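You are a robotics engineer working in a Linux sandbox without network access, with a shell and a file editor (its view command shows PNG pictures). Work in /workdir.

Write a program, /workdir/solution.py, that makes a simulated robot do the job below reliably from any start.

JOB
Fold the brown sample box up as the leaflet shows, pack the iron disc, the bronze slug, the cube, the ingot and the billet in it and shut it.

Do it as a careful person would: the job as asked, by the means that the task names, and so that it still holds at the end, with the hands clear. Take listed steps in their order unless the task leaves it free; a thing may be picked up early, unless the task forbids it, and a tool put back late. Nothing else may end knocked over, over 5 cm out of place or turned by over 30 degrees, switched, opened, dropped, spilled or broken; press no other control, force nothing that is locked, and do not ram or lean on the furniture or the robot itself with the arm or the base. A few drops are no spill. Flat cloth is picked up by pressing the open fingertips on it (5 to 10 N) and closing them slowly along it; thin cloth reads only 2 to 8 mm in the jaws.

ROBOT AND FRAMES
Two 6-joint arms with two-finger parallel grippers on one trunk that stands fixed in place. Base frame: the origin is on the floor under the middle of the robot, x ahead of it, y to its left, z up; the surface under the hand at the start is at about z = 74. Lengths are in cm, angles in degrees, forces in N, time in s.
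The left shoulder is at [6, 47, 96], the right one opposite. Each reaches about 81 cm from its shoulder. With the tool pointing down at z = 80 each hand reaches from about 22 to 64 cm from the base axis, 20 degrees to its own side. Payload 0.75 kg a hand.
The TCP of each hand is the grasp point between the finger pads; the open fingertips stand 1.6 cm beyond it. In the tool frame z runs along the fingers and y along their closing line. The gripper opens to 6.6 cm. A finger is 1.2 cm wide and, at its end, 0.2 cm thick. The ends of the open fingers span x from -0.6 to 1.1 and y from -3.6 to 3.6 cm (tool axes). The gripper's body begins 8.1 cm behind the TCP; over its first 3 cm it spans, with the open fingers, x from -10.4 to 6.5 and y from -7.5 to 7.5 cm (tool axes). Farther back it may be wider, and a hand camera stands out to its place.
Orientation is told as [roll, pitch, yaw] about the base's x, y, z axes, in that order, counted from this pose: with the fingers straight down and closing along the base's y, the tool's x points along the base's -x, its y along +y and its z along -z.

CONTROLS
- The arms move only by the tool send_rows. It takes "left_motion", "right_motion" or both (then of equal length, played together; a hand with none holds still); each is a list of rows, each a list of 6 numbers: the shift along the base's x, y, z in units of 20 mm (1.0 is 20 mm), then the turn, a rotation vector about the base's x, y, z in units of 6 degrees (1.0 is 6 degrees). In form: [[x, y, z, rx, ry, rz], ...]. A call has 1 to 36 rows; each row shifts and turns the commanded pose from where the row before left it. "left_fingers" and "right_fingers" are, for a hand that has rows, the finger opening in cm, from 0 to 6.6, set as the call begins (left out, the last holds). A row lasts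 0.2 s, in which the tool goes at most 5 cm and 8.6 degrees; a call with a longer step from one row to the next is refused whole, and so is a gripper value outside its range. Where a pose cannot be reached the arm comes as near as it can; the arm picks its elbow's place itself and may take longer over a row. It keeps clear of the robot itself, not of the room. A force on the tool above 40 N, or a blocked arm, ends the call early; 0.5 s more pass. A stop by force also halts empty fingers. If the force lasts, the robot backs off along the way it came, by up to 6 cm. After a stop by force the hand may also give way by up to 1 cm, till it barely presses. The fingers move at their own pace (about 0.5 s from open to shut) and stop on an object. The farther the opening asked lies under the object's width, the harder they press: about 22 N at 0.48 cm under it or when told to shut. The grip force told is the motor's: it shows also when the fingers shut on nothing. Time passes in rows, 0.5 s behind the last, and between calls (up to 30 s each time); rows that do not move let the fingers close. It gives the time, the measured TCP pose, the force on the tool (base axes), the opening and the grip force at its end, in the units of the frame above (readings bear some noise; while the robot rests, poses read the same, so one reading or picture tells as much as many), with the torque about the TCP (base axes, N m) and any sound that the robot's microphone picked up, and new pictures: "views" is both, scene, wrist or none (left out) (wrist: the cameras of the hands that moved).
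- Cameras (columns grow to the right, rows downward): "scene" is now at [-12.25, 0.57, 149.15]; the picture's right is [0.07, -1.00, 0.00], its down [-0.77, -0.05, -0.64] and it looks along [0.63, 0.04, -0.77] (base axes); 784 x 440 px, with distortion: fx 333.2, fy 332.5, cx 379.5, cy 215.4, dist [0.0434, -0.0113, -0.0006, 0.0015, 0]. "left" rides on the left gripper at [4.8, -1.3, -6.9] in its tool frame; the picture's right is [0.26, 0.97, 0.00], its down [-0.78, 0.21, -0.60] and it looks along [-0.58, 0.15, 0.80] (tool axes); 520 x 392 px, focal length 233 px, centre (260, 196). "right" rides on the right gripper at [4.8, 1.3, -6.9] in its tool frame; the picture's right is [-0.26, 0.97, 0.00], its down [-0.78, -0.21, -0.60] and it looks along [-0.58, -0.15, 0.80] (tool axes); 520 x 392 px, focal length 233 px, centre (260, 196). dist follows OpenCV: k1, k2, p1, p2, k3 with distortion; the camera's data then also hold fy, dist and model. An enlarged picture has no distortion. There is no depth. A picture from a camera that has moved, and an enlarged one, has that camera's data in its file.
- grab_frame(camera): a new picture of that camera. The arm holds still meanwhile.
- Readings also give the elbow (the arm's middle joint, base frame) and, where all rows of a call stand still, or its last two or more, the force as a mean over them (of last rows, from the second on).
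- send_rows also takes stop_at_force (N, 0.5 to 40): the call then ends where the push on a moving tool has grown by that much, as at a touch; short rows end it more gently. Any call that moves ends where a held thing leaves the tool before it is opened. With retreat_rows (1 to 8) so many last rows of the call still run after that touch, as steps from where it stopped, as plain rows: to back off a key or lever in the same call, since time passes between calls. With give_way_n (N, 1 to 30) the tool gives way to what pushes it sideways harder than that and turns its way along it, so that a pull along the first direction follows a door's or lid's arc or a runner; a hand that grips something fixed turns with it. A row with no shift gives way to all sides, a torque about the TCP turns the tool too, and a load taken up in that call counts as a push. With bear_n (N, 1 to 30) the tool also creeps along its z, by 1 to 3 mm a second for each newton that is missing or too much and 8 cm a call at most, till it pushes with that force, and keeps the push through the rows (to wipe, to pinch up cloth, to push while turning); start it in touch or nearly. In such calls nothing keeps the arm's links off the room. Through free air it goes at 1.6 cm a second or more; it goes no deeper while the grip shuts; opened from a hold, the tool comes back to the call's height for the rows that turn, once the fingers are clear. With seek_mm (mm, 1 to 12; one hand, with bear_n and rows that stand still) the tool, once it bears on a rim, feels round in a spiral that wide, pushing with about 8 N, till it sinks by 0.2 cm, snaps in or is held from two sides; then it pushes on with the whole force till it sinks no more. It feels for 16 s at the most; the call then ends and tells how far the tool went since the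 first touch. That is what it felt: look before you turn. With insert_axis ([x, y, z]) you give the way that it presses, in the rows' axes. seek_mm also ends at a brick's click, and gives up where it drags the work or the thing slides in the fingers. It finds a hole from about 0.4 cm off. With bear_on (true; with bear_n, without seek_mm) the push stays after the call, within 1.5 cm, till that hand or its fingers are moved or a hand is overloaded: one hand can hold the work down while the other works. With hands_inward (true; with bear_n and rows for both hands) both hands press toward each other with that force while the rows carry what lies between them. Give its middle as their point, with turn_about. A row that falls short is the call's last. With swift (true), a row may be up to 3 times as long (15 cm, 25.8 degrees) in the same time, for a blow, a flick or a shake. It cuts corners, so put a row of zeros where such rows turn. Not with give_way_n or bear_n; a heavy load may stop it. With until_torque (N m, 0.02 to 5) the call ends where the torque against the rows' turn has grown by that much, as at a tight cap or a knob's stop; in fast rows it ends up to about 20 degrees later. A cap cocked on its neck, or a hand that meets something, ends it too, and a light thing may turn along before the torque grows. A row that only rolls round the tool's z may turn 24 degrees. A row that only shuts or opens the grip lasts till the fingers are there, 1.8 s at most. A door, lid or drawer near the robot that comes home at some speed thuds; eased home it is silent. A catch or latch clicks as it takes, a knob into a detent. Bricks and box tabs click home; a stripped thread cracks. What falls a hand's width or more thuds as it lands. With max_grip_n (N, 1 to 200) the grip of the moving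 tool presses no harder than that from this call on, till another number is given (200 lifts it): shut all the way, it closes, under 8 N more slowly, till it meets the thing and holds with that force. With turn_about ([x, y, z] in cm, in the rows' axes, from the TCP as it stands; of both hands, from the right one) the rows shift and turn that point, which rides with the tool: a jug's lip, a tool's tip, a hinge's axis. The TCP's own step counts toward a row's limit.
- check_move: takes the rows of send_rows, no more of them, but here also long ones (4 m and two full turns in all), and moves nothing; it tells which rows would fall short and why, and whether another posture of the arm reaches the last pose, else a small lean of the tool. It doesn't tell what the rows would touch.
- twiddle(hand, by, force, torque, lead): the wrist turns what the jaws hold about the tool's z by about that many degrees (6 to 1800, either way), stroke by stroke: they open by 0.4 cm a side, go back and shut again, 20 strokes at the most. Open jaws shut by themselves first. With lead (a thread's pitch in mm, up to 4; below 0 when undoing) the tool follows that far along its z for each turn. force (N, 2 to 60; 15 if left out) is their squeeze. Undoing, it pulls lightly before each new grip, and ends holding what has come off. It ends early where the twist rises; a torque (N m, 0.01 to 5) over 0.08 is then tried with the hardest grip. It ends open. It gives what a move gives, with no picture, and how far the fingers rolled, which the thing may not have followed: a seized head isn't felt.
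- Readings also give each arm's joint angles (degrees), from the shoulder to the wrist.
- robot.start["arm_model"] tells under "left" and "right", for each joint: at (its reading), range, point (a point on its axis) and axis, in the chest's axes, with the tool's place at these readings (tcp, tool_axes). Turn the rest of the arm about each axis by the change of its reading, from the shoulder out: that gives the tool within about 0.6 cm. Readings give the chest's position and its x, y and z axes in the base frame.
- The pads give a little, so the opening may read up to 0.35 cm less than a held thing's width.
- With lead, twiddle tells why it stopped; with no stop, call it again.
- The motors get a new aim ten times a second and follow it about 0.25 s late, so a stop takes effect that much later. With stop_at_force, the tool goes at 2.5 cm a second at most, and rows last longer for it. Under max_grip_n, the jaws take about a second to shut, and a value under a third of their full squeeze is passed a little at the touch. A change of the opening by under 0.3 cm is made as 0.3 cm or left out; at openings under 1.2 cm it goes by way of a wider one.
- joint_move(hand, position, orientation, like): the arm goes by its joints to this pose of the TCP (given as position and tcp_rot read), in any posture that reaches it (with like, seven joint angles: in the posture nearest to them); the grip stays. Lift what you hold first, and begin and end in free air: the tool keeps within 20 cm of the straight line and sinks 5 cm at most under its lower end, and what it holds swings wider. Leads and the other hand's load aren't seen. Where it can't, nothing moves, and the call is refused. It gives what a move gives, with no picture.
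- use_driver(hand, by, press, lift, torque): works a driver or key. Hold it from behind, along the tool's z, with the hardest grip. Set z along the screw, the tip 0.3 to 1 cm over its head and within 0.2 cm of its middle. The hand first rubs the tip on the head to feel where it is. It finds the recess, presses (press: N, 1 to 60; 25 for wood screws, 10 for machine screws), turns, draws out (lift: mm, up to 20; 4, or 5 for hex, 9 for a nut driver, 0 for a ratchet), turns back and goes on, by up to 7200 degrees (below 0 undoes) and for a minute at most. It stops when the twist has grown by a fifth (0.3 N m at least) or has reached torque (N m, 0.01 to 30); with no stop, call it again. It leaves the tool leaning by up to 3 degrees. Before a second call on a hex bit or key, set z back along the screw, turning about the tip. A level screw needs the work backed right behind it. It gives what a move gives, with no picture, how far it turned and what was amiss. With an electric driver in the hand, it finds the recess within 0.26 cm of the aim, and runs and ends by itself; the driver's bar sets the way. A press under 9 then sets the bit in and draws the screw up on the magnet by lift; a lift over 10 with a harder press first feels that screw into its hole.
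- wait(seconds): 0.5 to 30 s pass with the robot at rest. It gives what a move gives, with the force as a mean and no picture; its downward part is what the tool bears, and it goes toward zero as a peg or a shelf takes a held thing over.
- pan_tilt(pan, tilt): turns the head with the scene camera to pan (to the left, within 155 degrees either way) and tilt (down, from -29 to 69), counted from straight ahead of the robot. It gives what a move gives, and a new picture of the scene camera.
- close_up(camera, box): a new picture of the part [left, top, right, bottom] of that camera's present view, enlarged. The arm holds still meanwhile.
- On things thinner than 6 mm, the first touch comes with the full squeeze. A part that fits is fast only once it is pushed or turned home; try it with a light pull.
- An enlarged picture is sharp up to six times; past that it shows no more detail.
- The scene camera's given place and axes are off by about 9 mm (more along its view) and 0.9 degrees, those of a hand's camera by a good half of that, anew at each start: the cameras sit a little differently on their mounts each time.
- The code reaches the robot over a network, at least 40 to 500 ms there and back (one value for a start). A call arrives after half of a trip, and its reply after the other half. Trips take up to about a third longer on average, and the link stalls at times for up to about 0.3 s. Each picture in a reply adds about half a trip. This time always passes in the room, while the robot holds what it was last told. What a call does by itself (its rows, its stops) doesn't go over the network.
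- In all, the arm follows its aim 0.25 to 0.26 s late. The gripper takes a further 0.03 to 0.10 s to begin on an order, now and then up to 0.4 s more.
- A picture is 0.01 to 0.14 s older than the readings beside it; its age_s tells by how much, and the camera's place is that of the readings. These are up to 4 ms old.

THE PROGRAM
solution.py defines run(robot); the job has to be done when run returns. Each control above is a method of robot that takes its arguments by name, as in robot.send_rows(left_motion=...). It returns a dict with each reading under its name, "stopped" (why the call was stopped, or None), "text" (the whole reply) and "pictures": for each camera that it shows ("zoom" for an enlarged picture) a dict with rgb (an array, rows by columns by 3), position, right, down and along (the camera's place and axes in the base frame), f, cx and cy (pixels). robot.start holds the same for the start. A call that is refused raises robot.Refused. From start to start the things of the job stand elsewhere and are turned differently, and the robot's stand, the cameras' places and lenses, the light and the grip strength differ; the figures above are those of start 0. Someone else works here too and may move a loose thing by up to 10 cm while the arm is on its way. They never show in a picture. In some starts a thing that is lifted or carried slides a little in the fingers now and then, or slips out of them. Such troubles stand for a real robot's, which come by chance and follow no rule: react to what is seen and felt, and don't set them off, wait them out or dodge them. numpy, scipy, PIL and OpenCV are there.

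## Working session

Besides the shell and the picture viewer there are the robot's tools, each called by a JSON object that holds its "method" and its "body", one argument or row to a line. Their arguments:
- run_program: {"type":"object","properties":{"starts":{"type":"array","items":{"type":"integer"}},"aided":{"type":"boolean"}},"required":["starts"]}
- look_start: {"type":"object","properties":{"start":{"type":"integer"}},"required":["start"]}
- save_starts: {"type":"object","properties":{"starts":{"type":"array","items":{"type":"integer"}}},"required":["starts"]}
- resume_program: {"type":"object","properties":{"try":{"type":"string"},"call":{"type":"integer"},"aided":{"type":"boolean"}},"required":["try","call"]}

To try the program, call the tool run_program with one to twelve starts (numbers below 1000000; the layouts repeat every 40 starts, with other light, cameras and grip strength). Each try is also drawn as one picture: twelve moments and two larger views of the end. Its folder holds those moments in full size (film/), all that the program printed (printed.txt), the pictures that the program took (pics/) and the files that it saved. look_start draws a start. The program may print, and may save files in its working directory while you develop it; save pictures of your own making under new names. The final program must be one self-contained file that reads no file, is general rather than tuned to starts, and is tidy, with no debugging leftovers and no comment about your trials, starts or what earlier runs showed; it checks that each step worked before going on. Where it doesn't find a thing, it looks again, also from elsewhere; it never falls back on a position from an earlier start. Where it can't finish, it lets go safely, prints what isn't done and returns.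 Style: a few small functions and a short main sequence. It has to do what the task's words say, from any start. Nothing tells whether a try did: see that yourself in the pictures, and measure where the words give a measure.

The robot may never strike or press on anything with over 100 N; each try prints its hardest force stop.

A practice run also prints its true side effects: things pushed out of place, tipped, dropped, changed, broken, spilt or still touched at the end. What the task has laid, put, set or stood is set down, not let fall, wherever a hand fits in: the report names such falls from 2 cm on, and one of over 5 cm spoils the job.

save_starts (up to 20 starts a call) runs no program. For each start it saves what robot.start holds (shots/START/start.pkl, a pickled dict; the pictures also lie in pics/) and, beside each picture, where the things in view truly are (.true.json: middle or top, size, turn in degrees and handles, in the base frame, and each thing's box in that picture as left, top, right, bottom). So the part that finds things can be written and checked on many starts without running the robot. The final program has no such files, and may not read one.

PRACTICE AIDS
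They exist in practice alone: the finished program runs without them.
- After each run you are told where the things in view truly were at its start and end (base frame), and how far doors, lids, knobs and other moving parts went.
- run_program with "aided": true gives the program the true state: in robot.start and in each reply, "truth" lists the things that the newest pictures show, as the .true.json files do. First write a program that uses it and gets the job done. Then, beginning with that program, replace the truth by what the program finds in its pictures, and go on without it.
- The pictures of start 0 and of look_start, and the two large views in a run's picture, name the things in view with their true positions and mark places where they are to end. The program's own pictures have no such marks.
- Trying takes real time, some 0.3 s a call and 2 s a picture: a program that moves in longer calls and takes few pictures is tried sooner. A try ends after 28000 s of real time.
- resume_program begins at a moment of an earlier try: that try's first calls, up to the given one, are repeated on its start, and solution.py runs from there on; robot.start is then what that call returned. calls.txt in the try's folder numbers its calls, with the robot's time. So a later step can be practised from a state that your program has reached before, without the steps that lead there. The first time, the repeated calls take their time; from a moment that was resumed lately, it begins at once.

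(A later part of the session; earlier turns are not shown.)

```bash
cd /workdir && cat src/p5*.py src/p6*.py src/p7*.py
```

```text
# ---------------------------------------------------------------- moving things about on the table

FREE = np.zeros(3)


def ensure(g, what, done, act, tries=4):
    """Do a step till the camera shows that it has worked."""
    for _ in range(tries):
        if done():
            return
        try:
            act()
        except Trouble as trouble:
            print(f'{what}: {trouble}')
            let_go(g)
            look(g, g.changing)
    if not done():
        raise Unfinished(what)


def let_go(g):
    """Open the hands and back them out the way their fingers point."""
    for h in (g.right, g.left):
        for _ in range(2):
            try:
                g.move(h, (h.aim, FREE))
                g.grip(h, min(6.6, h.width + 1.5), max_grip_n=200)
                if h.at[2, 3] < TABLE + 12 or h.at[2, 2] > -.6:
                    g.move(h, shift(h.aim, Z - 4 * h.aim[:3, 2]), step=1)
                    lift(g, h, 6)
                g.jump(h, h.q_aim)
                park(g, h)
                break
            except Trouble as trouble:
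                print(f'letting go: {trouble}')


def reach(g, h, path, options, width=5, where=look):
    """Approach for a path(B, option) laid out on a thing at B; gives that path's B, as seen from there, and option."""
    B = where(g)
    for _ in range(3):
        option = g.approach(h, lambda o: path(B, o), options, width)
        before, B = B, where(g)
        if (apart(before, B) < (1, 5)).all():
            return B, option
    raise Trouble('it keeps being moved')


def lift(g, h, height=9):
    h.holding = None
    g.move(h, (h.aim, FREE), shift(h.aim, Z), step=.5)
    g.move(h, shift(h.aim, (height - 1) * Z))


def land(g, h, T, width, force):
    g.move(h, shift(T, Z), width=width, step=1.5)
    if h.at[2, 3] > T[2, 3] + 1.55:
        raise Trouble('something is under the fingers')
    g.move(h, T, (T, -force * Z), step=.4)


def drag(g, h, A, B, force, friction=.32):
    """Slide what lies under the pressing fingertips from A to B."""
    spot = inv(A) @ h.aim
    push = friction * (force + 5) * unit((B @ spot - A @ spot)[:3, 3]) - force * Z
    n = count(A @ spot, B @ spot, 1, 4)
    g.move(h, (h.aim, push), *[blend(A, B, (i + 1) / n) @ spot for i in range(n)])
    g.move(h, (pose(np.r_[h.at[:2, 3], h.aim[2, 3]], h.at[:3, :3]), -force * Z))


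def slide(g, h, where, goal, spots, force, friction):
    """Press on a flat thing at the best of the spots, slide it to the goal and lift the hand."""
    def path(A, spot):
        return [shift(A @ spot, 8 * Z)] + [blend(A, goal, t) @ spot for t in np.linspace(0, 1, 6)]
    A, spot = reach(g, h, path, spots, 6, where)
    land(g, h, A @ spot, 5, force)
    drag(g, h, A, goal, force, friction)
    lift(g, h)
    park(g, h)


def slide_board(g, goal, names):
    """Slide the board with the fingertips between the samples that lie on it."""
    rims = [apply(inv(g.board) @ see_sample(g, name), top_rim(name)[0]) for name in names]
    toward = inv(g.board)[:3, :3] @ (g.left.shoulder - g.board[:3, 3])
    toward, spots = np.degrees(np.arctan2(toward[1], toward[0])), []
    for x, y, swing, tilt in np.mgrid[-3:4:1, -5:6:1, -60:61:15, 0:31:15].reshape(4, -1).T:
        R = lean(toward + swing, tilt, toward + swing + 90)
        fingers = [(x, y, 1) + R @ (0, k * 3.5, -2) for k in (1, -1)]
        gap = min([np.linalg.norm(rim - f, axis=1).min() for rim in rims for f in fingers], default=9)
        inner = min([np.linalg.norm(rim.mean(0) - f) for rim in rims for f in fingers], default=9)
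        if gap > 1.7 and inner > 2.5:
            spots.append((tilt, min(gap, 2.6) - .25 * np.hypot(x, y) - .005 * abs(swing), (x, y, 1), R))
    best = [s for tilt in (0, 15, 30) for s in sorted((s for s in spots if s[0] == tilt), key=lambda s: -s[1])[:4]]
    options = [tip(p, R @ rot(Z, roll)) for _, _, p, R in best for roll in (0, 180)]
    slide(g, g.left, same_board, goal, options, 22, .5)
    g.board = goal
    same_board(g)


def same_board(g):
    """The board's pose, of its two alike the one nearer to the last."""
    before, now = g.board, see_board(g)
    g.board = now if apart(before, now)[1] < 90 else now @ flat(0, 0, 180, 0)
    return g.board


def make_room(g):
    """Both hands have to reach the box, so the board goes to the left for the time being."""
    def edge():
        return apply(g.board, prism(BOARD, 1))[:, 1].min()

    def act():
        slide_board(g, shift(g.board, (np.clip(g.board[0, 3], 41, 44) - g.board[0, 3], 17.5 - edge(), 0)), SAMPLES)
    ensure(g, 'slide the board aside', lambda: edge() > 16.3 and 38 < g.board[0, 3] < 48, act)


def arrived(g, B):
    g.box.update(x=B[0, 3], y=B[1, 3], yaw=np.degrees(np.arctan2(B[1, 0], B[0, 0])))
    look(g)


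def place_blank(g, x, y):
    """Bring the blank before the robot, lid to the right.  A large turn is made on the spot, clear of the leaflet."""
    spots = [tip((11.45 * s, 10.4 * end, CARD), axes(-Z, k * unit((-2.9 * s, 4.4 * end, 0))))
             for end in (1, -1) for s in SIDE for k in (1, -1)]

    def act():
        goal, off = flat(x, y, 180), wrap(180 - g.box['yaw'])
        if abs(off) > 60:
            middle = np.array([min(g.leaflet_x - 27, 42), -22, TABLE])
            turn = np.clip(off, -60, 60) * (np.linalg.norm(apply(floor(g), 7 * Y) - middle) < 3)
            goal = flat(*middle[:2], g.box['yaw'] + turn) @ pose(-7 * Y)
        slide(g, g.right, look, goal, spots, 22, .32)
        arrived(g, goal)
    ensure(g, 'lay the blank out', lambda: (apart(floor(g), flat(x, y, 180)) < (2, 4)).all(), act, tries=7)


def hold(g, h, y, *places, width=6, force=20, tilt=25, rolls=(-90, 90)):
    """Press the box down at y on its middle line and slide it to the first of the places that the hand will visit."""
    goals = [flat(*p, 180) for p in places]

    def path(B, o):
        T = tip(apply(B, (0, y, CARD)), lean(o[0] * h.side, tilt, o[0] * h.side + o[1]))
        return [shift(T, 9 * Z), T] + [goal @ inv(B) @ T for goal in goals]
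    if h.holding != y:
        release(g, h)
        B, option = reach(g, h, path, [(toward, roll) for toward in (90, 110, 130) for roll in rolls], width)
        land(g, h, path(B, option)[1], width, force)
        h.holding = y
    for _ in range(2):
        if goals and (apart(floor(g), goals[0]) > (.5, 2)).any():
            drag(g, h, floor(g), goals[0], force)
            arrived(g, goals[0])


def release(g, h):
    if h.holding is not None:
        lift(g, h)


# ---------------------------------------------------------------- folding

def crease_side(g, s, x):
    """Pinch the back ear from its edge to the slit beside it and tip it up, which takes the side along."""
    h, name, width = g.right, f'{SIDE[s]} side', 3.97
    g.changing = {name: (0, 100)}
    if abs(g.box['x'] - x) > .6 or abs(wrap(g.box['yaw'] - 180)) > 5 or abs(g.box['y'] + 7) > 3:
        hold(g, g.left, -5, (x, -7), (37, -7), (44, -7))
    release(g, g.left)

    def P(B, k, u, z, roll):
        return B @ tip((s * u, 9.7, z), rot(-s * Y, roll) @ axes(-Z, k * s * X), k * width / 2)

    def path(B, k):
        return [P(B, k, 14, 8, -7), P(B, k, 14, 0, -7), P(B, k, 12.5, 0, 0), B @ bend(name, 45) @ P(np.eye(4), k, 13, 0, 0)]
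    B, k = reach(g, h, path, (s, -s))

    def outer_tip():
        return s * apply(inv(B) @ h.at @ inv(tip(FREE, np.eye(3), k * h.width / 2)), FREE)[0]
    g.move(h, P(B, k, 14, 2.5, -7), width=5)
    g.move(h, P(B, k, 14, 1.5, -7), width=width)
    g.move(h, P(B, k, 14, -.2, -8), P(B, k, 12.6, -.2, -8), step=.35)
    u = outer_tip()
    g.move(h, (P(B, k, u - .3, -.1, 1), -8 * Z), step=.3)
    g.move(h, *[h.aim] * 3, (P(B, k, u, -.1, .5), -5 * Z), width=0)
    if h.width < 3.5:
        raise Trouble('the ear is not between the fingers')
    B = shift(B, s * (outer_tip() - 13.38) * B[:3, 0])
    pinch = inv(B) @ pose(np.r_[h.at[:2, 3], h.aim[2, 3]], h.aim[:3, :3])
    g.move(h, *[B @ bend(name, a) @ pinch for a in np.linspace(3, 45, 14)])
    g.wait(1)
    g.move(h, *[(B @ bend(name, a) @ pinch, FREE) for a in np.linspace(41, 23, 5)])
    g.grip(h, 4.6, rows=1)
    g.move(h, shift(h.aim, -3 * h.aim[:3, 2]), step=.7)
    lift(g, h, 5)
    look(g, g.changing)


def raise_side(g, s, x):
    """Get a finger pad under the creased side and sweep it far enough over that it springs back to upright."""
    h = g.right
    g.changing = {f'{SIDE[s]} side': (0, 100)}
    hold(g, g.left, -5, (x, -7), (37, -7), (44.5, -7))
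    way = [(5.3, .4), (4, .45), (3.4, 1.7), (2.3, 2.8), (.1, 3.5), (-1.8, 3.1), (-2.7, 2.3)]

    def P(B, k, u, z):
        return B @ tip((s * (9.15 + u), 4.5, z), rot(X, -14) @ rot(Y, 5 * (s > 0)) @ axes(-Z, k * s * X), k * 3.3)
    B, k = reach(g, h, lambda B, k: [P(B, k, *w) for w in [(5.3, 9)] + way], (1, -1))
    g.move(h, P(B, k, 5.3, 1.5), width=6.6)
    g.move(h, *[P(B, k, *w) for w in way], (P(B, k, -3.1, 1.7), B[:3, :3] @ (-3 * s, 0, -3)), step=.5)
    g.wait(5)
    g.move(h, *[(P(B, k, *w), FREE) for w in way[:-4:-1]], P(B, k, 2, 3.5), step=.5)
    lift(g, h, 7)
    look(g, g.changing)


def fold_ear(g, h, s, end, top):
    """Swing an ear of an upright side inward with the closed fingertips."""
    side, name = f'{SIDE[s]} side', f"{SIDE[s]} {'front' if end < 0 else 'back'} ear"
    g.changing = {name: (-10, 115), side: (66, 98)}

    def P(B, o, a):
        point = (s * (9.15 + np.interp(a, [0, 90], [1.9, 2.4])), end * 12.02, -.5)
        return tip(apply(B @ bend(side, 84) @ bend(name, a), point), lean(o[0] * h.side, 30, o[1]))
    angles = np.linspace(max(g.box[name], 0) - 35, top, 20)
    B, o = reach(g, h, lambda B, o: [shift(P(B, o, angles[0]), 6 * Z)] + [P(B, o, a) for a in angles[::2]],
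                 [(toward, closing) for toward in (105, 90, 75) for closing in (90, -90)], 0)
    g.move(h, P(B, o, angles[0]), width=0, step=1.5)
    g.move(h, *[P(B, o, a) for a in angles])
    g.wait(4)
    g.move(h, *[P(B, o, a) for a in np.linspace(top, 55, 8)], shift(P(B, o, 55), 7 * Z), step=1.5)
    park(g, h)
    look(g, g.changing)


def front_ear(g, s, x):
    release(g, g.left)
    hold(g, g.right, 4, (x, -7), (37, -7), (42, -7))
    fold_ear(g, g.left, s, -1, 132)


def back_ear(g, s):
    hold(g, g.left, -1, (40, 5))
    fold_ear(g, g.right, s, 1, 155)


def crease_wall(g, h, end, place):
    """One hand pins the flat wall; the other takes the box by its near side and rocks it up about the wall's fold."""
    name = 'front wall' if end < 0 else 'back wall'
    g.changing = {name: (0, 50), 'right side': (66, 98)}
    hold(g, h, -4 * end, place)
    release(g, h)
    hold(g, h.other, 10.3 * end, width=0, force=18, tilt=32, rolls=(0, 180))

    def P(B, k, a, z=1.8):
        return B @ tip(apply(bend(name, -a), (9.15, -2.5 * end, z)), rot(X, (28 - a) * end) @ axes(-Z, k * X))
    B, k = reach(g, h, lambda B, k: [P(B, k, 0, 9)] + [P(B, k, a) for a in np.linspace(0, 45, 5)], (1, -1))
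    g.move(h, P(B, k, 0, 5.5), width=5.6)
    g.move(h, P(B, k, 0), step=1)
    g.grip(h, 0, rows=4)
    g.move(h, *[P(B, k, a) for a in np.linspace(0, 45, 12)])
    g.wait(4)
    g.move(h, *[P(B, k, a) for a in np.linspace(45, 20, 5)])
    lift(g, h.other)
    g.move(h, *[P(B, k, a) for a in np.linspace(20, 0, 5)])
    g.grip(h, 5.6, rows=2)
    lift(g, h, 8)
    park(g, h.other)
    look(g, g.changing)


def brace(g):
    """The right hand holds the floor down with one finger and the near side upright with the other."""
    h = g.right

    def P(B, k, z):
        return B @ tip((8.6, 5, z), rot(X, -28) @ axes(-Z, k * X))
    if h.holding != 'brace':
        B, k = reach(g, h, lambda B, k: [P(B, k, 9), P(B, k, CARD)], (1, -1))
        g.move(h, P(B, k, 6), width=6.6)
        land(g, h, P(B, k, CARD), 6.6, 18)
        g.move(h, *[shift(h.aim, -1.2 * B[:3, 0])] * 4, width=0, max_grip_n=7, step=.3)
        h.holding = 'brace'


def roll_over(g):
    """Lift the front wall, roll its end over the ears, and squeeze and press it till the tabs click into the slots."""
    h = g.left
    g.changing = {'front wall': (0, 98), 'wall top': (0, 98), 'inner wall': (0, 110)}
    brace(g)
    up = [(10.6, 1.4, 30), (9, 1.5, 30), (7.9, 3.6, 30), (6, 5.8, 30), (3.2, 7.2, 25), (2.2, 7.3, 20)]
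    over = [(0, 7.8, 18), (-1.6, 7.3, 15), (-2.6, 6.3, 12), (-3, 4.8, 8), (-2.9, 3.4, 5), (-2.8, 2.2, 3), (-2.8, 1.4, 0)]

    def P(B, k, u, z, tilt, width=0):
        return B @ tip((0, -8.16 - u, z), rot(X, tilt) @ axes(-Z, -k * Y), -k * width / 2)
    B, k = reach(g, h, lambda B, k: [P(B, k, *w) for w in [(10.6, 8, 30)] + up + [(-2.8, 1.2, 0, 5), (-1.8, 4, 35)]], (1, -1))
    g.move(h, P(B, k, 10.6, 3, 30), width=0)
    g.move(h, *[P(B, k, *w) for w in up], step=.7)
    g.move(h, *[(P(B, k, *w, 5), -3 * Z * (w[1] < 7)) for w in over], width=5, step=.5)
    g.move(h, (P(B, k, -.5, 1.4, 0), FREE))
    g.grip(h, 2.8, rows=2)
    g.move(h, P(B, k, -1.1, 1.2, 0), (P(B, k, -1.1, .2, 0), -5 * Z), step=.4)
    g.move(h, (P(B, k, -1.1, .3, 0), FREE))
    g.grip(h, 0, rows=5)
    for u, z, force in ((-.9, .3, 5), (-.6, .4, 10), (-.4, .4, 14), (-.3, .4, 18)):
        if h.width > 1.1:
            g.move(h, *[(P(B, k, u, z, 0), -force * B[:3, 1])] * 3, step=.3)
    g.move(h, (h.aim, FREE))
    g.grip(h, 5, rows=2)
    lift(g, h)
    g.move(h, P(B, k, -1.8, 7, 35), width=0)
    g.move(h, P(B, k, -1.8, 4, 35), step=.4)
    for force in (5, 10, 15, 20):
        g.move(h, *[(P(B, k, -1.8, 3.8, 35), -force * Z)] * 3)
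    lift(g, h)
    g.grip(g.right, 6.6, rows=2, max_grip_n=200)
    lift(g, g.right)
    park(g, h)
    g.box.update(dict.fromkeys(('front wall', 'wall top', 'inner wall', 'left front ear', 'right front ear'), 89))
    look(g, {**g.changing, 'left side': (66, 98), 'right side': (66, 98)})


LID = {'back wall': (0, 96), 'lid': (-14, 100)}


def lid_slope(g):
    """The angle at which the lid's far end is seen from the back wall's fold."""
    return g.box['back wall'] + .77 * g.box['lid']


def raise_lid(g):
    """Take the lid by its flap and swing it up; it sinks back to where its wings and flap can be reached."""
    h, g.changing = g.right, LID
    hold(g, g.left, 2, (38, 5), (42.5, 5))
    start = lid_slope(g)

    def P(B, k, a, y=28.5, pitch=0):
        return B @ bend('back wall', a) @ tip((0, y, CARD / 2), rot(X, pitch) @ axes(-Y, k * Z))
    B, k = reach(g, h, lambda B, k: [shift(P(B, k, start, 33, 15), 5 * Z), P(B, k, start, 33, 15),
                                     P(B, k, start, 28.5, 15), P(B, k, 45), P(B, k, 92)], (1, -1))
    g.move(h, P(B, k, start, 33, 15), width=5)
    g.move(h, P(B, k, start, 29, 15), P(B, k, start + 10, 28.5, 5), P(B, k, start + 15), step=1)
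    g.grip(h, 0)
    g.move(h, *[P(B, k, a) for a in np.linspace(start + 15, 92, 14)])
    g.wait(4)
    g.move(h, *[P(B, k, a) for a in np.linspace(90, 55, 8)])
    g.grip(h, 4)
    g.move(h, P(B, k, 55, 34))
    g.box['back wall'] = 35
    look(g, LID)


def see_lid(g):
    look(g, {name: (g.box[name] - 16, g.box[name] + 17) for name in LID})
    return frames(g.box)['lid']


def crease_wing(g, s):
    """Clamp a wing of the raised lid and roll it inward."""
    h, name = g.right, f'{SIDE[s]} wing'
    g.changing = {**LID, name: (0, 120)}
    hold(g, g.left, 2, (42.5, 5))
    start = g.box[name]

    def P(F, k, a, y=23.2):
        return F @ bend(name, a) @ tip((s * 11, y, CARD / 2), rot(Z, -s * 10) @ axes(-Y, k * Z))
    F, k = reach(g, h, lambda F, k: [P(F, k, start, 31)] + [P(F, k, a) for a in np.linspace(start, 105, 6)], (1, -1), where=see_lid)
    g.move(h, P(F, k, start, 29), width=4)
    g.move(h, P(F, k, start), step=1)
    g.grip(h, 0)
    g.move(h, *[P(F, k, a) for a in np.linspace(start, 105, 16)])
    g.wait(1)
    g.move(h, *[P(F, k, a) for a in np.linspace(105, 55, 8)])
    g.grip(h, 2)
    g.move(h, P(F, k, 55, 32))
    look(g, g.changing)


def hem_wing(g, s):
    """Slide the half open jaws over a creased wing and squeeze it flat on the lid; it springs back to square."""
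    h, width = g.right, 2.6
    g.changing = {**LID, f'{SIDE[s]} wing': (0, 120)}
    hold(g, g.left, 2, (42.5, 5))
    way = [(3, 25, 23, -1), (1.5, 25, 23, -1), (0, 25, 23, -.8), (-1.1, 15), (-1.8, 5), (-1.9, 0)]

    def P(F, k, u, roll, y=23, z=-.5):
        return F @ tip((s * (8.8 + u), y, z), rot(Y, s * roll) @ axes(-Y, k * Z), -k * width / 2)
    F, k = reach(g, h, lambda F, k: [P(F, k, *w) for w in [(3, 25, 31)] + way], (1, -1), where=see_lid)
    g.move(h, P(F, k, 3, 25, 29, -1), width=width)
    g.move(h, *[P(F, k, *w) for w in way], step=.7)
    g.grip(h, 0)
    g.wait(4)
    g.grip(h, 6.6)
    g.move(h, P(F, k, -1.9, 0, 34))
    look(g, g.changing)


def crease_flap(g, top=105):
    """Bend the flap part of the way only: its spring against the front wall is what keeps the lid shut."""
    h = g.right
    g.changing = {**LID, 'flap': (0, 110)}
    hold(g, g.left, -3, (42.5, 5), (37, 7))
    start = g.box['flap']

    def P(F, k, a, y=28.4):
        give = bend('back wall', -12 * min(a - start, 90) / 90)
        return F @ give @ bend('flap', a) @ tip((0, y, CARD / 2), axes(-Y, k * Z))
    F, k = reach(g, h, lambda F, k: [P(F, k, start, 34)] + [P(F, k, a) for a in np.linspace(start, top, 6)], (1, -1), where=see_lid)
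    g.move(h, P(F, k, start, 33), width=3)
    g.move(h, P(F, k, start), step=1)
    g.grip(h, 0)
    g.move(h, *[P(F, k, a) for a in np.linspace(start, top, 16)])
    g.wait(1)
    g.move(h, *[P(F, k, a) for a in np.linspace(top, 58, 8)])
    g.grip(h, 2)
    g.move(h, P(F, k, 58, 34))
    park(g, h)
    look(g, g.changing)


def fold(g):
    def step(what, name, least, act, *arguments):
        ensure(g, what, lambda: g.box[name] >= least, lambda: act(g, *arguments))
    for s, x in ((-1, 38), (1, 44.2)):
        step(f'crease the {SIDE[s]} side', f'{SIDE[s]} side', 11, crease_side, s, x)
        step(f'raise the {SIDE[s]} side', f'{SIDE[s]} side', 76, raise_side, s, min(x, 44))
    for s, x in ((-1, 37), (1, 42)):
        step(f'fold the {SIDE[s]} front ear in', f'{SIDE[s]} front ear', 62, front_ear, s, x)
    step('crease the front wall', 'front wall', 10, crease_wall, g.right, -1, (42, -7))
    step('roll the front wall over', 'wall top', 76, roll_over)
    for s in (-1, 1):
        step(f'fold the {SIDE[s]} back ear in', f'{SIDE[s]} back ear', 85, back_ear, s)
    step('crease the back wall', 'back wall', 10, crease_wall, g.left, 1, (40, 5))
    step('raise the back wall', 'back wall', 27, raise_lid)
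    for s in (1, -1):
        step(f'crease the {SIDE[s]} wing', f'{SIDE[s]} wing', 40, crease_wing, s)
        step(f'fold the {SIDE[s]} wing', f'{SIDE[s]} wing', 89, hem_wing, s)
    step('fold the flap', 'flap', 42, crease_flap)


# ---------------------------------------------------------------- packing and shutting

def packed(g, name):
    return np.linalg.norm(apply(inv(floor(g)), g.samples[name][:3, 3])[:2] - SAMPLES[name].place) < .9


def pack_sample(g, name):
    h, kind = g.left, SAMPLES[name]
    B = look(g)

    def path(S, o):
        take, put = S @ tip(.4 * Z, axes(-Z, rot(Z, o[0]) @ Y)), B @ tip((*kind.place, CARD + .35), axes(-Z, o[1] * X))
        over = [shift(T, (TABLE + 7.6 - T[2, 3]) * Z) for T in (take, put)]
        return [shift(take, 9 * Z), take, over[0], blend(*over, .5), over[1], put]
    turns = range(0, 360, 90 if kind.length == kind.width else 180)
    S, option = reach(g, h, path, [(turn, k) for turn in turns for k in (1, -1)], where=lambda g: see_sample(g, name))
    B = look(g)
    _, take, *over, put = path(S, option)
    g.move(h, shift(take, 3.5 * Z), width=min(6.6, kind.width + 2.4))
    g.move(h, take, step=1)
    g.grip(h, 0)
    if h.width < kind.width - .6:
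        raise Trouble('it is not in the fingers')
    held = h.width
    g.move(h, shift(take, 1.5 * Z), *over, shift(put, 1.4 * Z), step=3)
    g.move(h, put, step=.4)
    g.grip(h, held + .9)
    lift(g, h, 12)
    park(g, h)
    look(g)
    see_sample(g, name)


def pack(g):
    hold(g, g.left, -3, (37, 7))
    release(g, g.left)
    g.changing = {}
    for name in SAMPLES:
        ensure(g, f'pack the {name}', lambda: packed(g, name), lambda: pack_sample(g, name), tries=5)


def shove(g, y):
    """Push the box to the right by its front wall, to where the right hand can swing the lid over."""
    h = g.left

    def path(B, k):
        P = tip((0, -8.6, 1.5), rot(X, 35) @ axes(-Z, k * X))
        return [B @ shift(P, (0, -1.9, 7.5)), B @ shift(P, -1.9 * Y), flat(37.5, y, 180) @ P]
    B, k = reach(g, h, path, (1, -1))
    over, *way = path(B, k)
    g.move(h, shift(over, -4 * Z), width=6.6)
    g.move(h, *way, step=1)
    g.move(h, shift(h.aim, 2 * Y))
    lift(g, h)
    park(g, h)
    look(g, LID)


def shut_lid(g):
    """One finger pushes the lid over from behind while the other tucks the flap in past the front wall."""
    h, width, pitch, inset = g.right, 6, 63, -6.1
    g.changing = {**LID, 'flap': (30, 110)}
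    see_lid(g)
    start = lid_slope(g)

    def P(B, k, a, u, b, z=-.05):
        lid = B @ bend('back wall', min(a, 90)) @ bend('lid', max(a - 90, 0))
        return lid @ tip((0, 27.9 + u, z), rot(X, -b) @ axes(-Y, k * Z), -k * width / 2)
    way = [(start, 2, 8, -1.5), (start, -2.2, 8, -1.5)]
    way += [(a, -2.2, b) for a, b in np.linspace((start, 8), (100, pitch + 3), 16)]
    way += [(102, -3.2, pitch + 3), (104, -4.4, pitch + 2)] + [(a, inset, pitch) for a in np.linspace(106, 170, 18)]
    home = [(173, inset, pitch + 6), (176, inset, pitch + 16), (180, inset, 96)]
    B, k = reach(g, h, lambda B, k: [P(B, k, *w) for w in [(start, 9, 8, -1.5)] + way[::2] + home], (1, -1))
    g.move(h, *[P(B, k, *w) for w in way], width=width, step=1.5)
    g.move(h, *[P(B, k, *w) for w in home], step=.7)
    g.move(h, (h.aim, -6 * Z))
    g.wait(4)
    lift(g, h, 6)
    g.box.update({'back wall': 88, 'lid': 92, 'flap': 85, 'left wing': 92, 'right wing': 92})
    park(g, h)
    look(g, LID)


def shut(g):
    ensure(g, 'push the box aside', lambda: g.box['y'] < -15, lambda: shove(g, -18))
    ensure(g, 'shut the lid', lambda: g.box['back wall'] + g.box['lid'] > 175, lambda: shut_lid(g))


def put_board_back(g, home):
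    g.changing = {}
    left = [name for name in SAMPLES if within(g.board, g.samples[name][:3, 3], BOARD[2])]
    ensure(g, 'put the board back', lambda: (apart(g.board, home) < (2, 12)).all(), lambda: slide_board(g, home, left))


def run(robot):
    g = Rig(robot)
    try:
        for h in (g.left, g.right):
            park(g, h)
        g.eye = Eye(g)
        survey(g)
        calibrate(g)
        home = g.board
        make_room(g)
        place_blank(g, 38, -7)
        fold(g)
        pack(g)
        shut(g)
        put_board_back(g, home)
    except (Unfinished, Trouble) as problem:
        let_go(g)
        print(f'Not done: {problem}, and the steps after it.')
```

```bash
cd /workdir && cat src/p3*.py src/p4*.py
```

```text
# ---------------------------------------------------------------- pictures

BOARD = np.array([(-8, -12), (8, -12), (8, 12), (-8, 12)])


class Picture:
    def __init__(self, data, camera=None):
        self.rgb = cv2.GaussianBlur(data['rgb'].astype(np.float32), (0, 0), .8) + 4
        self.f, self.centre = data['f'], np.array([data['cx'], data['cy']])
        turned = Rotation.from_matrix(np.column_stack([data['right'], data['down'], data['along']]))
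        self.camera = pose(data['position'], turned.as_matrix()) if camera is None else camera

    def project(self, points, camera=None):
        local = apply(inv(self.camera if camera is None else camera), points)
        return self.centre + self.f * local[..., :2] / np.maximum(local[..., 2:], 1e-3)

    def pixels_per_cm(self, point):
        return self.f / ((point - self.camera[:3, 3]) @ self.camera[:3, 2])

    def mask(self, outlines):
        mask = np.zeros(self.rgb.shape[:2], np.uint8)
        for uv in outlines:
            cv2.fillConvexPoly(mask, cv2.convexHull(np.int32(np.clip(uv, -1e4, 1e4) * 16)), 1, shift=4)
        return mask

    def cover(self, evidence, outlines):
        mask = self.mask(outlines)
        return cv2.mean(evidence, mask)[0] * cv2.countNonZero(mask)


def sample(image, uv):
    return cv2.remap(image, np.float32(uv), None, cv2.INTER_LINEAR)


def ground(xs, ys, z):
    return np.stack(np.meshgrid(xs, ys, [z], indexing='ij'), -1)[:, :, 0]


def tint(rgb):
    return np.log(rgb[..., ::2] / rgb[..., 1:2])


class Eye:
    """The scene camera, with the colours that this light gives to the deck, the table and the card."""

    def __init__(self, g):
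        self.g = g
        self.whole = Picture(g.call('pan_tilt', pan=0, tilt=52)['pictures']['scene'])
        pic = self.overview()
        colours = lambda *area: sample(pic.rgb, pic.project(ground(*area))).reshape(-1, 3)
        self.grey = np.median(tint(colours(np.arange(9, 16), np.arange(-20, 20), DECK_TOP)), 0)
        work = colours(np.arange(29, 56, .5), np.arange(-55, 36, .5), TABLE)
        hue = tint(work) - self.grey
        green = hue[:, 0] < np.percentile(hue[:, 0], 15) / 2
        self.light = np.median(work[green, 1])
        pale = ~green & (work[:, 1] > self.light)
        self.unmix = inv([np.median(hue[pale], 0), np.median(hue[green], 0)])

    def photo(self, points, margin=0):
        """A close-up that shows these points, with a margin in cm."""
        uv, pad = self.whole.project(points), margin * self.whole.pixels_per_cm(points.mean(0))
        box = np.clip([uv.min(0) - pad, uv.max(0) + pad], 0, self.whole.rgb.shape[1::-1])
        reply = self.g.call('close_up', camera='scene', box=box.astype(int).ravel().tolist())
        return Picture(reply['pictures']['zoom'], self.whole.camera)

    def overview(self):
        return self.photo(ground([14, 80], [-64, 48], TABLE).reshape(-1, 3))

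    def warmth(self, pic):
        """+1 where the picture is brown like the card or the board, -1 on the table, 0 on the arms and the rest."""
        card, table = np.float32((tint(pic.rgb) - self.grey) @ self.unmix).transpose(2, 0, 1)
        coloured = np.clip((np.maximum(card, 0) + np.maximum(table, 0) - .45) * 4, 0, 1)
        lit = np.clip(pic.rgb[..., 1] / self.light * 10 - 2.5, 0, 1)
        return np.float32(np.clip(1.5 * (card - table), -1, 1) * coloured * lit)

    def over_table(self, pic):
        """1 where the table lies behind the picture's pixels, 0 before the leaflet and other clutter."""
        first, mask = self.table
        zoom = pic.f / first.f
        return cv2.warpAffine(mask, np.c_[zoom * np.eye(2), pic.centre - zoom * first.centre], pic.rgb.shape[1::-1])


def maximise(score, mean, spread, rounds=20, size=24):
    """Evolution strategy; score takes one column for each candidate."""
    covariance = np.diag(np.square(spread, dtype=float))
    for _ in range(rounds):
        steps = rng.multivariate_normal(np.zeros(len(mean)), covariance, size // 2)
        steps = np.vstack([steps, -steps])
        best = steps[np.argsort(-score((mean + steps).T))[:size // 4]]
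        mean, covariance = mean + best.mean(0), .4 * covariance + .6 * best.T @ best / len(best)
    return mean


def search(pic, evidence, outlines, xs, ys, z, yaws):
    """The x, y and yaw at which a flat shape, and a rim of background round it, best fit the evidence."""
    view, step = sample(evidence, pic.project(ground(xs, ys, z))), xs[1] - xs[0]
    half = int(max(np.linalg.norm(outline, axis=1).max() for outline in outlines) / step) + 4
    best = -np.inf,
    for yaw in yaws:
        shape = np.zeros((2 * half + 1,) * 2, np.float32)
        for outline in outlines:
            corners = (outline @ rot(Z, yaw)[:2, :2].T / step + half)[:, ::-1]
            cv2.fillConvexPoly(shape, np.int32(corners * 16), 1, shift=4)
        scores = cv2.filter2D(view, -1, 2 * shape - cv2.dilate(shape, np.ones((7, 7))), borderType=cv2.BORDER_CONSTANT)
        i, j = np.unravel_index(scores.argmax(), scores.shape)
        best = max(best, (scores[i, j] / shape.sum(), xs[i], ys[j], yaw))
    return best[0], np.array(best[1:])


def fit_solid(pic, evidence, solid, z, guess, spread):
    def score(poses):
        return np.array([pic.cover(evidence, [uv]) for uv in pic.project(apply(flat(*poses, z), solid))])
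    return maximise(score, guess, spread)


def kernel(size):
    return cv2.getStructuringElement(cv2.MORPH_ELLIPSE, (int(size) // 2 * 2 + 1,) * 2)


def shade(g, pic, pale):
    """Evidence for the flat blank, which is paler than the table, or for the board, which is darker."""
    warmth = g.eye.warmth(pic)
    return np.where((pic.rgb[..., 1] > g.eye.light) == pale, warmth, -np.abs(warmth))


def find(g, pale, outlines, z, turns):
    """Search the whole table for a flat thing."""
    pic = g.eye.overview()
    fit, where = search(pic, shade(g, pic, pale), outlines, np.arange(15, 74, .7), np.arange(-68, 50, .7), z, turns)
    if fit < .3:
        raise Trouble('the ' + ('blank' if pale else 'board') + ' is not to be seen')
    return pic, where


def see_board(g):
    _, guess = find(g, False, [BOARD], TABLE + 1, range(0, 180, 5))
    solid = prism(BOARD, 1)
    pic = g.eye.photo(apply(flat(*guess), solid), 3)
    g.board = flat(*fit_solid(pic, shade(g, pic, False), solid, TABLE, guess, (.5, .5, 3)))
    return g.board


def survey(g):
    """Find the board, the flat blank, the free table top and the leaflet's nearest edge."""
    see_board(g)
    pic, guess = find(g, True, [np.array(outline) for _, outline in PARTS], TABLE, range(0, 360, 4))
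    g.box = dict(zip(('x', 'y', 'yaw'), guess), **dict.fromkeys(HINGES, 0))
    things = pic.mask([pic.project(apply(floor(g), solid)) for _, solid in SOLIDS] + [board_outline(g, pic)])
    free = cv2.dilate(things, kernel(9)) | (g.eye.warmth(pic) < -.2)
    free = np.float32(cv2.erode(cv2.morphologyEx(free, cv2.MORPH_CLOSE, kernel(9)), kernel(3)))
    g.eye.table = pic, free
    xs = np.arange(50, 75, .5)
    blocked = (sample(free, pic.project(ground(xs, np.arange(-45, 5), TABLE))) < .5).sum(1) > 1
    g.leaflet_x = xs[blocked].min(initial=75)
    look(g)


def floor(g):
    return flat(g.box['x'], g.box['y'], g.box['yaw'])


def board_outline(g, pic):
    return pic.project(apply(g.board, prism(BOARD * 1.04, 2.5)))


def dashes_along(red, deg, scale):
    """How much darker than their neighbours along one direction the pixels are: cut edges show the card's flutes."""
    line, way = np.zeros((21, 21), np.uint8), rot(Z, deg)[:2, 0]
    cv2.line(line, *[np.int32(np.round(10 + k * .3 * scale * way)).tolist() for k in (1, -1)], 1)
    dark = np.minimum(1 - red / cv2.morphologyEx(red, cv2.MORPH_CLOSE, line), .3)
    return cv2.GaussianBlur(cv2.filter2D(dark, -1, line / line.sum()), (0, 0), .06 * scale)


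class BoxView:
    """A close-up of the box, and how well a pose and a set of fold angles explain it."""

    def __init__(self, g, pic):
        self.pic, self.scale = pic, pic.pixels_per_cm(floor(g)[:3, 3])
        warmth = g.eye.warmth(pic)
        self.outline = warmth * g.eye.over_table(pic) * (1 - pic.mask([board_outline(g, pic)]))
        on_card = cv2.dilate(np.maximum(warmth, 0), kernel(.5 * self.scale))
        dashes = np.array([dashes_along(pic.rgb[..., 0], deg, self.scale) for deg in range(0, 180, 30)])
        self.dashes = np.vstack((dashes - np.median(dashes[:, warmth > .5]) - .01) * on_card)

    def outlines(self, F):
        return zip(*[self.pic.project(apply(F[name], solid)) for name, solid in SOLIDS])

    def cut_faces(self, F):
        """Where the cut edges lie in the stack of dash pictures, and how squarely each is seen, if at all."""
        points, normals, owners = CUTS
        T, eye = np.stack([F[name] for name in PANELS], 1), self.pic.camera[:3, 3]
        owner = T[:, owners]
        P, out, along = ((owner[..., :3, :3] @ v[..., None])[..., 0] for v in (points, normals, np.cross(Z, normals)))
        P += owner[..., :3, 3]
        seen = np.maximum(out @ unit(eye - P[0].mean(0)), 0)
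        for i, back in enumerate(inv(T).swapaxes(0, 1)):
            start = apply(back, P)
            ray = apply(back, [eye]) - start
            t = (CARD / 2 - start[..., 2:]) / ray[..., 2:]
            seen[(t[..., 0] > .003) & (panel_at(start + t * ray) == i)] = 0
        uv, height = self.pic.project(P), len(self.outline)
        du, dv = (self.pic.project(P + .1 * along) - uv).transpose(2, 0, 1)
        uv[..., 1] = np.clip(uv[..., 1], 0, height - 1) + height * (np.round(np.arctan2(dv, du) * 6 / np.pi) % 6)
        return uv, seen

    def score(self, box):
        F = frames(dict(zip(box, np.broadcast_arrays(*box.values()))))
        uv, seen = self.cut_faces(F)
        area = np.array([self.pic.cover(self.outline, outlines) for outlines in self.outlines(F)]) / self.scale ** 2
        return area + 10 * (sample(self.dashes, uv) * seen).sum(1)

    def refine(self, box, spreads, **effort):
        best = maximise(lambda values: self.score({**box, **dict(zip(spreads, values))}),
                        np.array([box[k] for k in spreads]), list(spreads.values()), **effort)
        return {**box, **dict(zip(spreads, best))}

    def fit(self, box, ranges, spread):
        box = self.refine(box, dict(x=spread, y=spread, yaw=2.5 * spread), rounds=12 if ranges else 18)
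        for name in 2 * list(ranges):
            angles = np.arange(*ranges[name], 1.5)
            box[name] = angles[self.score({**box, name: angles}).argmax()]
        return self.refine(box, dict(x=.1, y=.1, yaw=.3, **dict.fromkeys(ranges, 1.5)), rounds=16) if ranges else box

    def misfit(self, box):
        """Square cm of table inside the box's outline and of card outside it."""
        F = {name: T[None] for name, T in frames(box).items()}
        wrong = self.outline * (1 - 2 * np.float32(self.pic.mask(next(self.outlines(F))))) > .5
        return cv2.erode(np.uint8(wrong), kernel(.25 * self.scale)).sum() / self.scale ** 2


def look(g, ranges={}):
    """Measure where the box is, and the named folds within their ranges; search wider if it has been moved."""
    for attempt in range(3):
        if attempt:
            g.box = BoxView(g, g.eye.photo(box_points(g.box), 15)).fit(g.box, {}, 6)
        view = BoxView(g, g.eye.photo(box_points(g.box), 3))
        box = view.fit(g.box, ranges, .7)
        if view.misfit(box) < 25 * (1 + attempt):
            g.box = box
            return floor(g)
    raise Trouble('the box is not to be seen')


# The top's length and width, the height, whether round, the top's colour (two tints, brightness), the place in the box.
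Sample = namedtuple('Sample', 'length width height round colour place')
SAMPLES = {'iron disc': Sample(3.8, 3.8, 1.8, True, (-.02, -.03, .08), (-3.4, 2.9)),
           'bronze slug': Sample(3.2, 3.2, 1.8, True, (.18, -.88, .1), (3.6, 2.9)),
           'cube': Sample(2.2, 2.2, 2.1, False, (.12, -.18, -.7), (0, -2.7)),
           'ingot': Sample(4.5, 2.35, 1.8, False, (.02, -.1, .25), (-4.6, -2.7)),
           'billet': Sample(4.2, 1.8, 1.8, False, (.62, -.6, -.38), (4.4, -2.7))}


def top_rim(name, inset=0):
    """Points round the top of a sample whose length lies along x, and the way the rim faces at each."""
    kind = SAMPLES[name]
    half = np.array([kind.length, kind.width]) / 2 - inset
    if kind.round:
        rim = [(a, half[0], 0) for a in range(0, 360, 3)]
    else:
        rim = [(90 * i, half[i % 2], t) for i in range(4) for t in np.arange(.15 - half[1 - i % 2], half[1 - i % 2] - .1, .1)]
    return np.array([rot(Z, a) @ (d, t, kind.height) for a, d, t in rim]), np.array(rim)[:, 0]


def mean_round(image, points, yaw, weights=1):
    """At each pixel of a view with 10 pixels to the cm, the weighted mean over the points turned by yaw."""
    ring = np.zeros((61, 61), np.float32)
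    np.add.at(ring, tuple(np.int32((points @ rot(Z, yaw).T)[:, :2].T * 10 + 30.5)), weights)
    return cv2.filter2D(np.float32(image), -1, ring / len(points))


def match_sample(g, pic, name, xs, ys):
    """The best fit of a sample's top, by its edges and its colour: how good it is, where, and how turned."""
    kind = SAMPLES[name]
    uv = pic.project(ground(xs, ys, TABLE + 1 + kind.height))
    view = cv2.GaussianBlur(sample(pic.rgb, uv), (0, 0), .6) + 1
    detail = np.log(view) - cv2.GaussianBlur(np.log(view), (0, 0), 4)
    slope = cv2.Sobel(detail, -1, 0, 1) + 1j * cv2.Sobel(detail, -1, 1, 0)
    edges = (slope ** 2).sum(2) / ((abs(slope) ** 2).sum(2) + .3)
    miss = (np.dstack([tint(view) - g.eye.grey, np.log(view[..., 1] / g.eye.light)]) - kind.colour)
    miss /= (.14, .18, .3) + np.abs(kind.colour) * (.2, .1, .1)
    alike = np.exp(-.5 * (miss ** 2).sum(2)) * sample(g.eye.over_table(pic), uv)
    (rim, facing), (inner, _) = top_rim(name), top_rim(name, .3)
    best = -np.inf,
    for yaw in [0] if kind.round else range(0, 90 if kind.length == kind.width else 180, 5):
        way = np.exp(2j * np.radians(facing + yaw))
        fits = mean_round(edges.real, rim, yaw, way.real) + mean_round(edges.imag, rim, yaw, way.imag)
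        fits *= mean_round(alike, inner, yaw)
        i, j = np.unravel_index(fits.argmax(), fits.shape)
        best = max(best, (fits[i, j], xs[i], ys[j], yaw))
    return best


def within(T, point, half):
    return (abs(apply(inv(T), point)[:2]) < half).all()


def see_sample(g, name):
    """The pose of a sample's foot.  Looks where it was last, then over the board, then farther round."""
    board, box = apply(g.board, prism(BOARD, 1)), apply(floor(g), prism(BOARD * (1.1, .7), 3))
    areas = [(board, 2), (box, 2), (board, 13), (box, 13)]
    if name in g.samples:
        areas.insert(0, (apply(g.samples[name], top_rim(name)[0]), 4))
    for points, margin in areas:
        pic = g.eye.photo(points, margin + 2)
        xs, ys = (np.arange(v.min() - margin, v.max() + margin, .1) for v in points.T[:2])
        fit, x, y, yaw = match_sample(g, pic, name, xs, ys)
        if fit > .45:
            top = np.array([x, y, TABLE + 1 + SAMPLES[name].height])
            ray = (top - pic.camera[:3, 3]) / (pic.camera[2, 3] - top[2])
            drop = 0 if within(g.board, top, BOARD[2]) else 1 - CARD * within(floor(g), top + ray, (9, 8))
            g.samples[name] = flat(*(top + drop * ray)[:2], yaw, TABLE + 1 - drop)
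            return g.samples[name]
    raise Trouble(f'the {name} is not to be seen')


# ---------------------------------------------------------------- calibration on the flat blank

def rim_pixels(pic, camera):
    """The blank's rim as a camera (posed in the box's frame) sees it: points, pixels and outward directions."""
    points, normals = RIM[0] + Z * CARD / 2, RIM[1]
    uv = pic.project(points, camera)
    along = pic.project(points + .05 * np.cross(Z, normals), camera) - uv
    inside = (apply(inv(camera), points)[:, 2] > 5) & (uv > 4).all(1) & (uv < np.array(pic.rgb.shape[1::-1]) - 5).all(1)
    out = along[inside, ::-1] * (-1, 1)
    return points[inside], uv[inside], out / np.linalg.norm(out, axis=1, keepdims=True)


def fit_rim(pic, camera, reaches):
    """Move the camera till the rim lies on the picture's edges; gives the hits, the camera and its covariance."""
    dark = np.uint8(pic.rgb.max(2) < .3 * np.percentile(pic.rgb[..., 1], 90))
    hidden = np.float32(cv2.dilate(cv2.morphologyEx(dark, cv2.MORPH_OPEN, kernel(7)), kernel(9)))
    for reach in reaches:
        points, uv, out = rim_pixels(pic, camera)
        if len(points) < 40:
            return 0, camera, None
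        offsets = np.arange(-reach, reach + .1, .5)
        lines = uv[:, None] + offsets[:, None] * out[:, None]
        red = sample(pic.rgb[..., 0], lines)
        drop = np.maximum(red[:, :-2] - red[:, 2:], 0) * (sample(hidden, lines)[:, 1:-1] < .1)
        peak = np.maximum(drop - .6 * drop.max(1, keepdims=True), 0) * (abs(np.arange(drop.shape[1]) - drop.argmax(1)[:, None]) < 4)
        edge = uv + out * (peak @ offsets[1:-1] / (peak.sum(1) + 1e-9) - .3)[:, None]
        found = drop.max(1) > 6

        def errors(v):
            return np.r_[((pic.project(points, camera @ motion(v)) - edge) * out).sum(1)[found], .1 * v]
        fit = least_squares(errors, np.zeros(6), loss='soft_l1' if reach > 8 else 'cauchy', f_scale=reach / 6, max_nfev=12)
        camera = camera @ motion(fit.x)
    return (abs(fit.fun) < .7).sum(), camera, inv(fit.jac.T @ fit.jac + 1e-3 * np.eye(6))


def viewpoints(g, h, n):
    """Postures, as unlike each other as can be, from which the hand's camera sees much of the blank."""
    pic = Picture(g.robot.start['pictures'][h.name])
    mount, Q = inv(Arm(h.name, g.robot.start).told) @ pic.camera, []
    for _ in range(4000):
        x, y, z, toward, tilt, closing = rng.uniform([32, -12, 86, 0, 0, 0], [50, 35, 100, 360, 45, 360])
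        T = pose([x, y * h.side, z], lean(toward, tilt, closing))
        points, uv, _ = rim_pixels(pic, inv(floor(g)) @ T @ mount)
        clear = (uv[:, 1] < 110) | (abs(uv[:, 0] - 260) < 70)
        if (1 / np.linalg.norm(apply(floor(g), points[clear]) - T[:3, 3], axis=1)).sum() > 6.5:
            margin, q = g.margin(h, [T], 6.6)
            if margin > 12 and q[4] > 0:
                Q.append(q)
        if len(Q) == 60:
            break
    chosen = [h.q]
    for _ in range(n if Q else 0):
        chosen.append(max(Q, key=lambda q: np.linalg.norm((q - np.array(chosen)) * (1, 2, 1, 1, 1, .4), axis=1).min()))
    return sorted(chosen[1:], key=lambda q: q[5])


def hand_views(g, h, n):
    """Joint readings, each with the true pose of the hand's camera as the blank shows it."""
    views, B = [], floor(g)
    g.grip(h, 6.6, rows=1)
    for q in viewpoints(g, h, n):
        g.travel(h, q)
        pic = Picture(g.call('grab_frame', camera=h.name)['pictures'][h.name])
        guess = inv(B) @ h.at @ inv(h.told) @ pic.camera
        tries = [fit_rim(pic, guess @ motion([0, 0, 0, *turn, 0]), (24, 12, 6, 3, 3))
                 for turn in ((0, 0), (4, 0), (-4, 0), (0, 4), (0, -4))]
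        hits, camera, covariance = max(tries, key=lambda t: t[0])
        if hits > 80:
            views.append((h, h.q - h.offsets, inv(h.told) @ pic.camera, B @ camera, covariance))
    park(g, h)
    return views if (apart(B, look(g)) < (.2, .5)).all() else []


def calibrate(g):
    """Find the errors of the scene camera's pose, of the joints' zeros and of the hand cameras' mounts."""
    B = floor(g)
    pic = g.eye.photo(box_points(g.box), 3)
    g.eye.whole.camera = B @ fit_rim(pic, inv(B) @ pic.camera, (10, 5, 3, 3))[1]
    arms, views = (g.right, g.left), []
    for h in 3 * arms:
        if sum(view[0] is h for view in views) < 8:
            views += hand_views(g, h, 10)

    def unpack(v, h):
        base, offsets, slip = v[3:].reshape(2, 3, 6)[arms.index(h)]
        return pose(h.shoulder) @ motion(base) @ pose(-h.shoulder), offsets, motion(slip)

    def errors(v):
        found = [v / np.r_[2, 2, 2, 2 * ([.3, .3, .3, .6, .6, .6] + [.5, .5, .5, 3, 3, 3] + [.4, .4, .7, .5, .5, .5])]]
        for h, q, mount, camera, covariance in views:
            base, offsets, slip = unpack(v, h)
            model = base @ inv(h.base) @ h.fk(q + offsets) @ mount @ slip
            miss = between(np.eye(4), inv(flat(*v[:3], 0) @ camera) @ model)
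            found.append(np.linalg.solve(np.linalg.cholesky(covariance + np.diag([.05] * 3 + [.1] * 3) ** 2), miss))
        return np.concatenate(found)
    fit = least_squares(errors, least_squares(errors, np.zeros(39), loss='soft_l1').x, loss='cauchy', f_scale=3)
    for h in arms:
        h.correct(*unpack(fit.x, h)[:2])
    g.eye.whole.camera = flat(*fit.x[:3], 0) @ g.eye.whole.camera
    survey(g)
    return fit, views


def park(g, h):
    g.approach(h, lambda _: [pose([26, 44 * h.side, 106], axes(-Z, Y))], [None])
```

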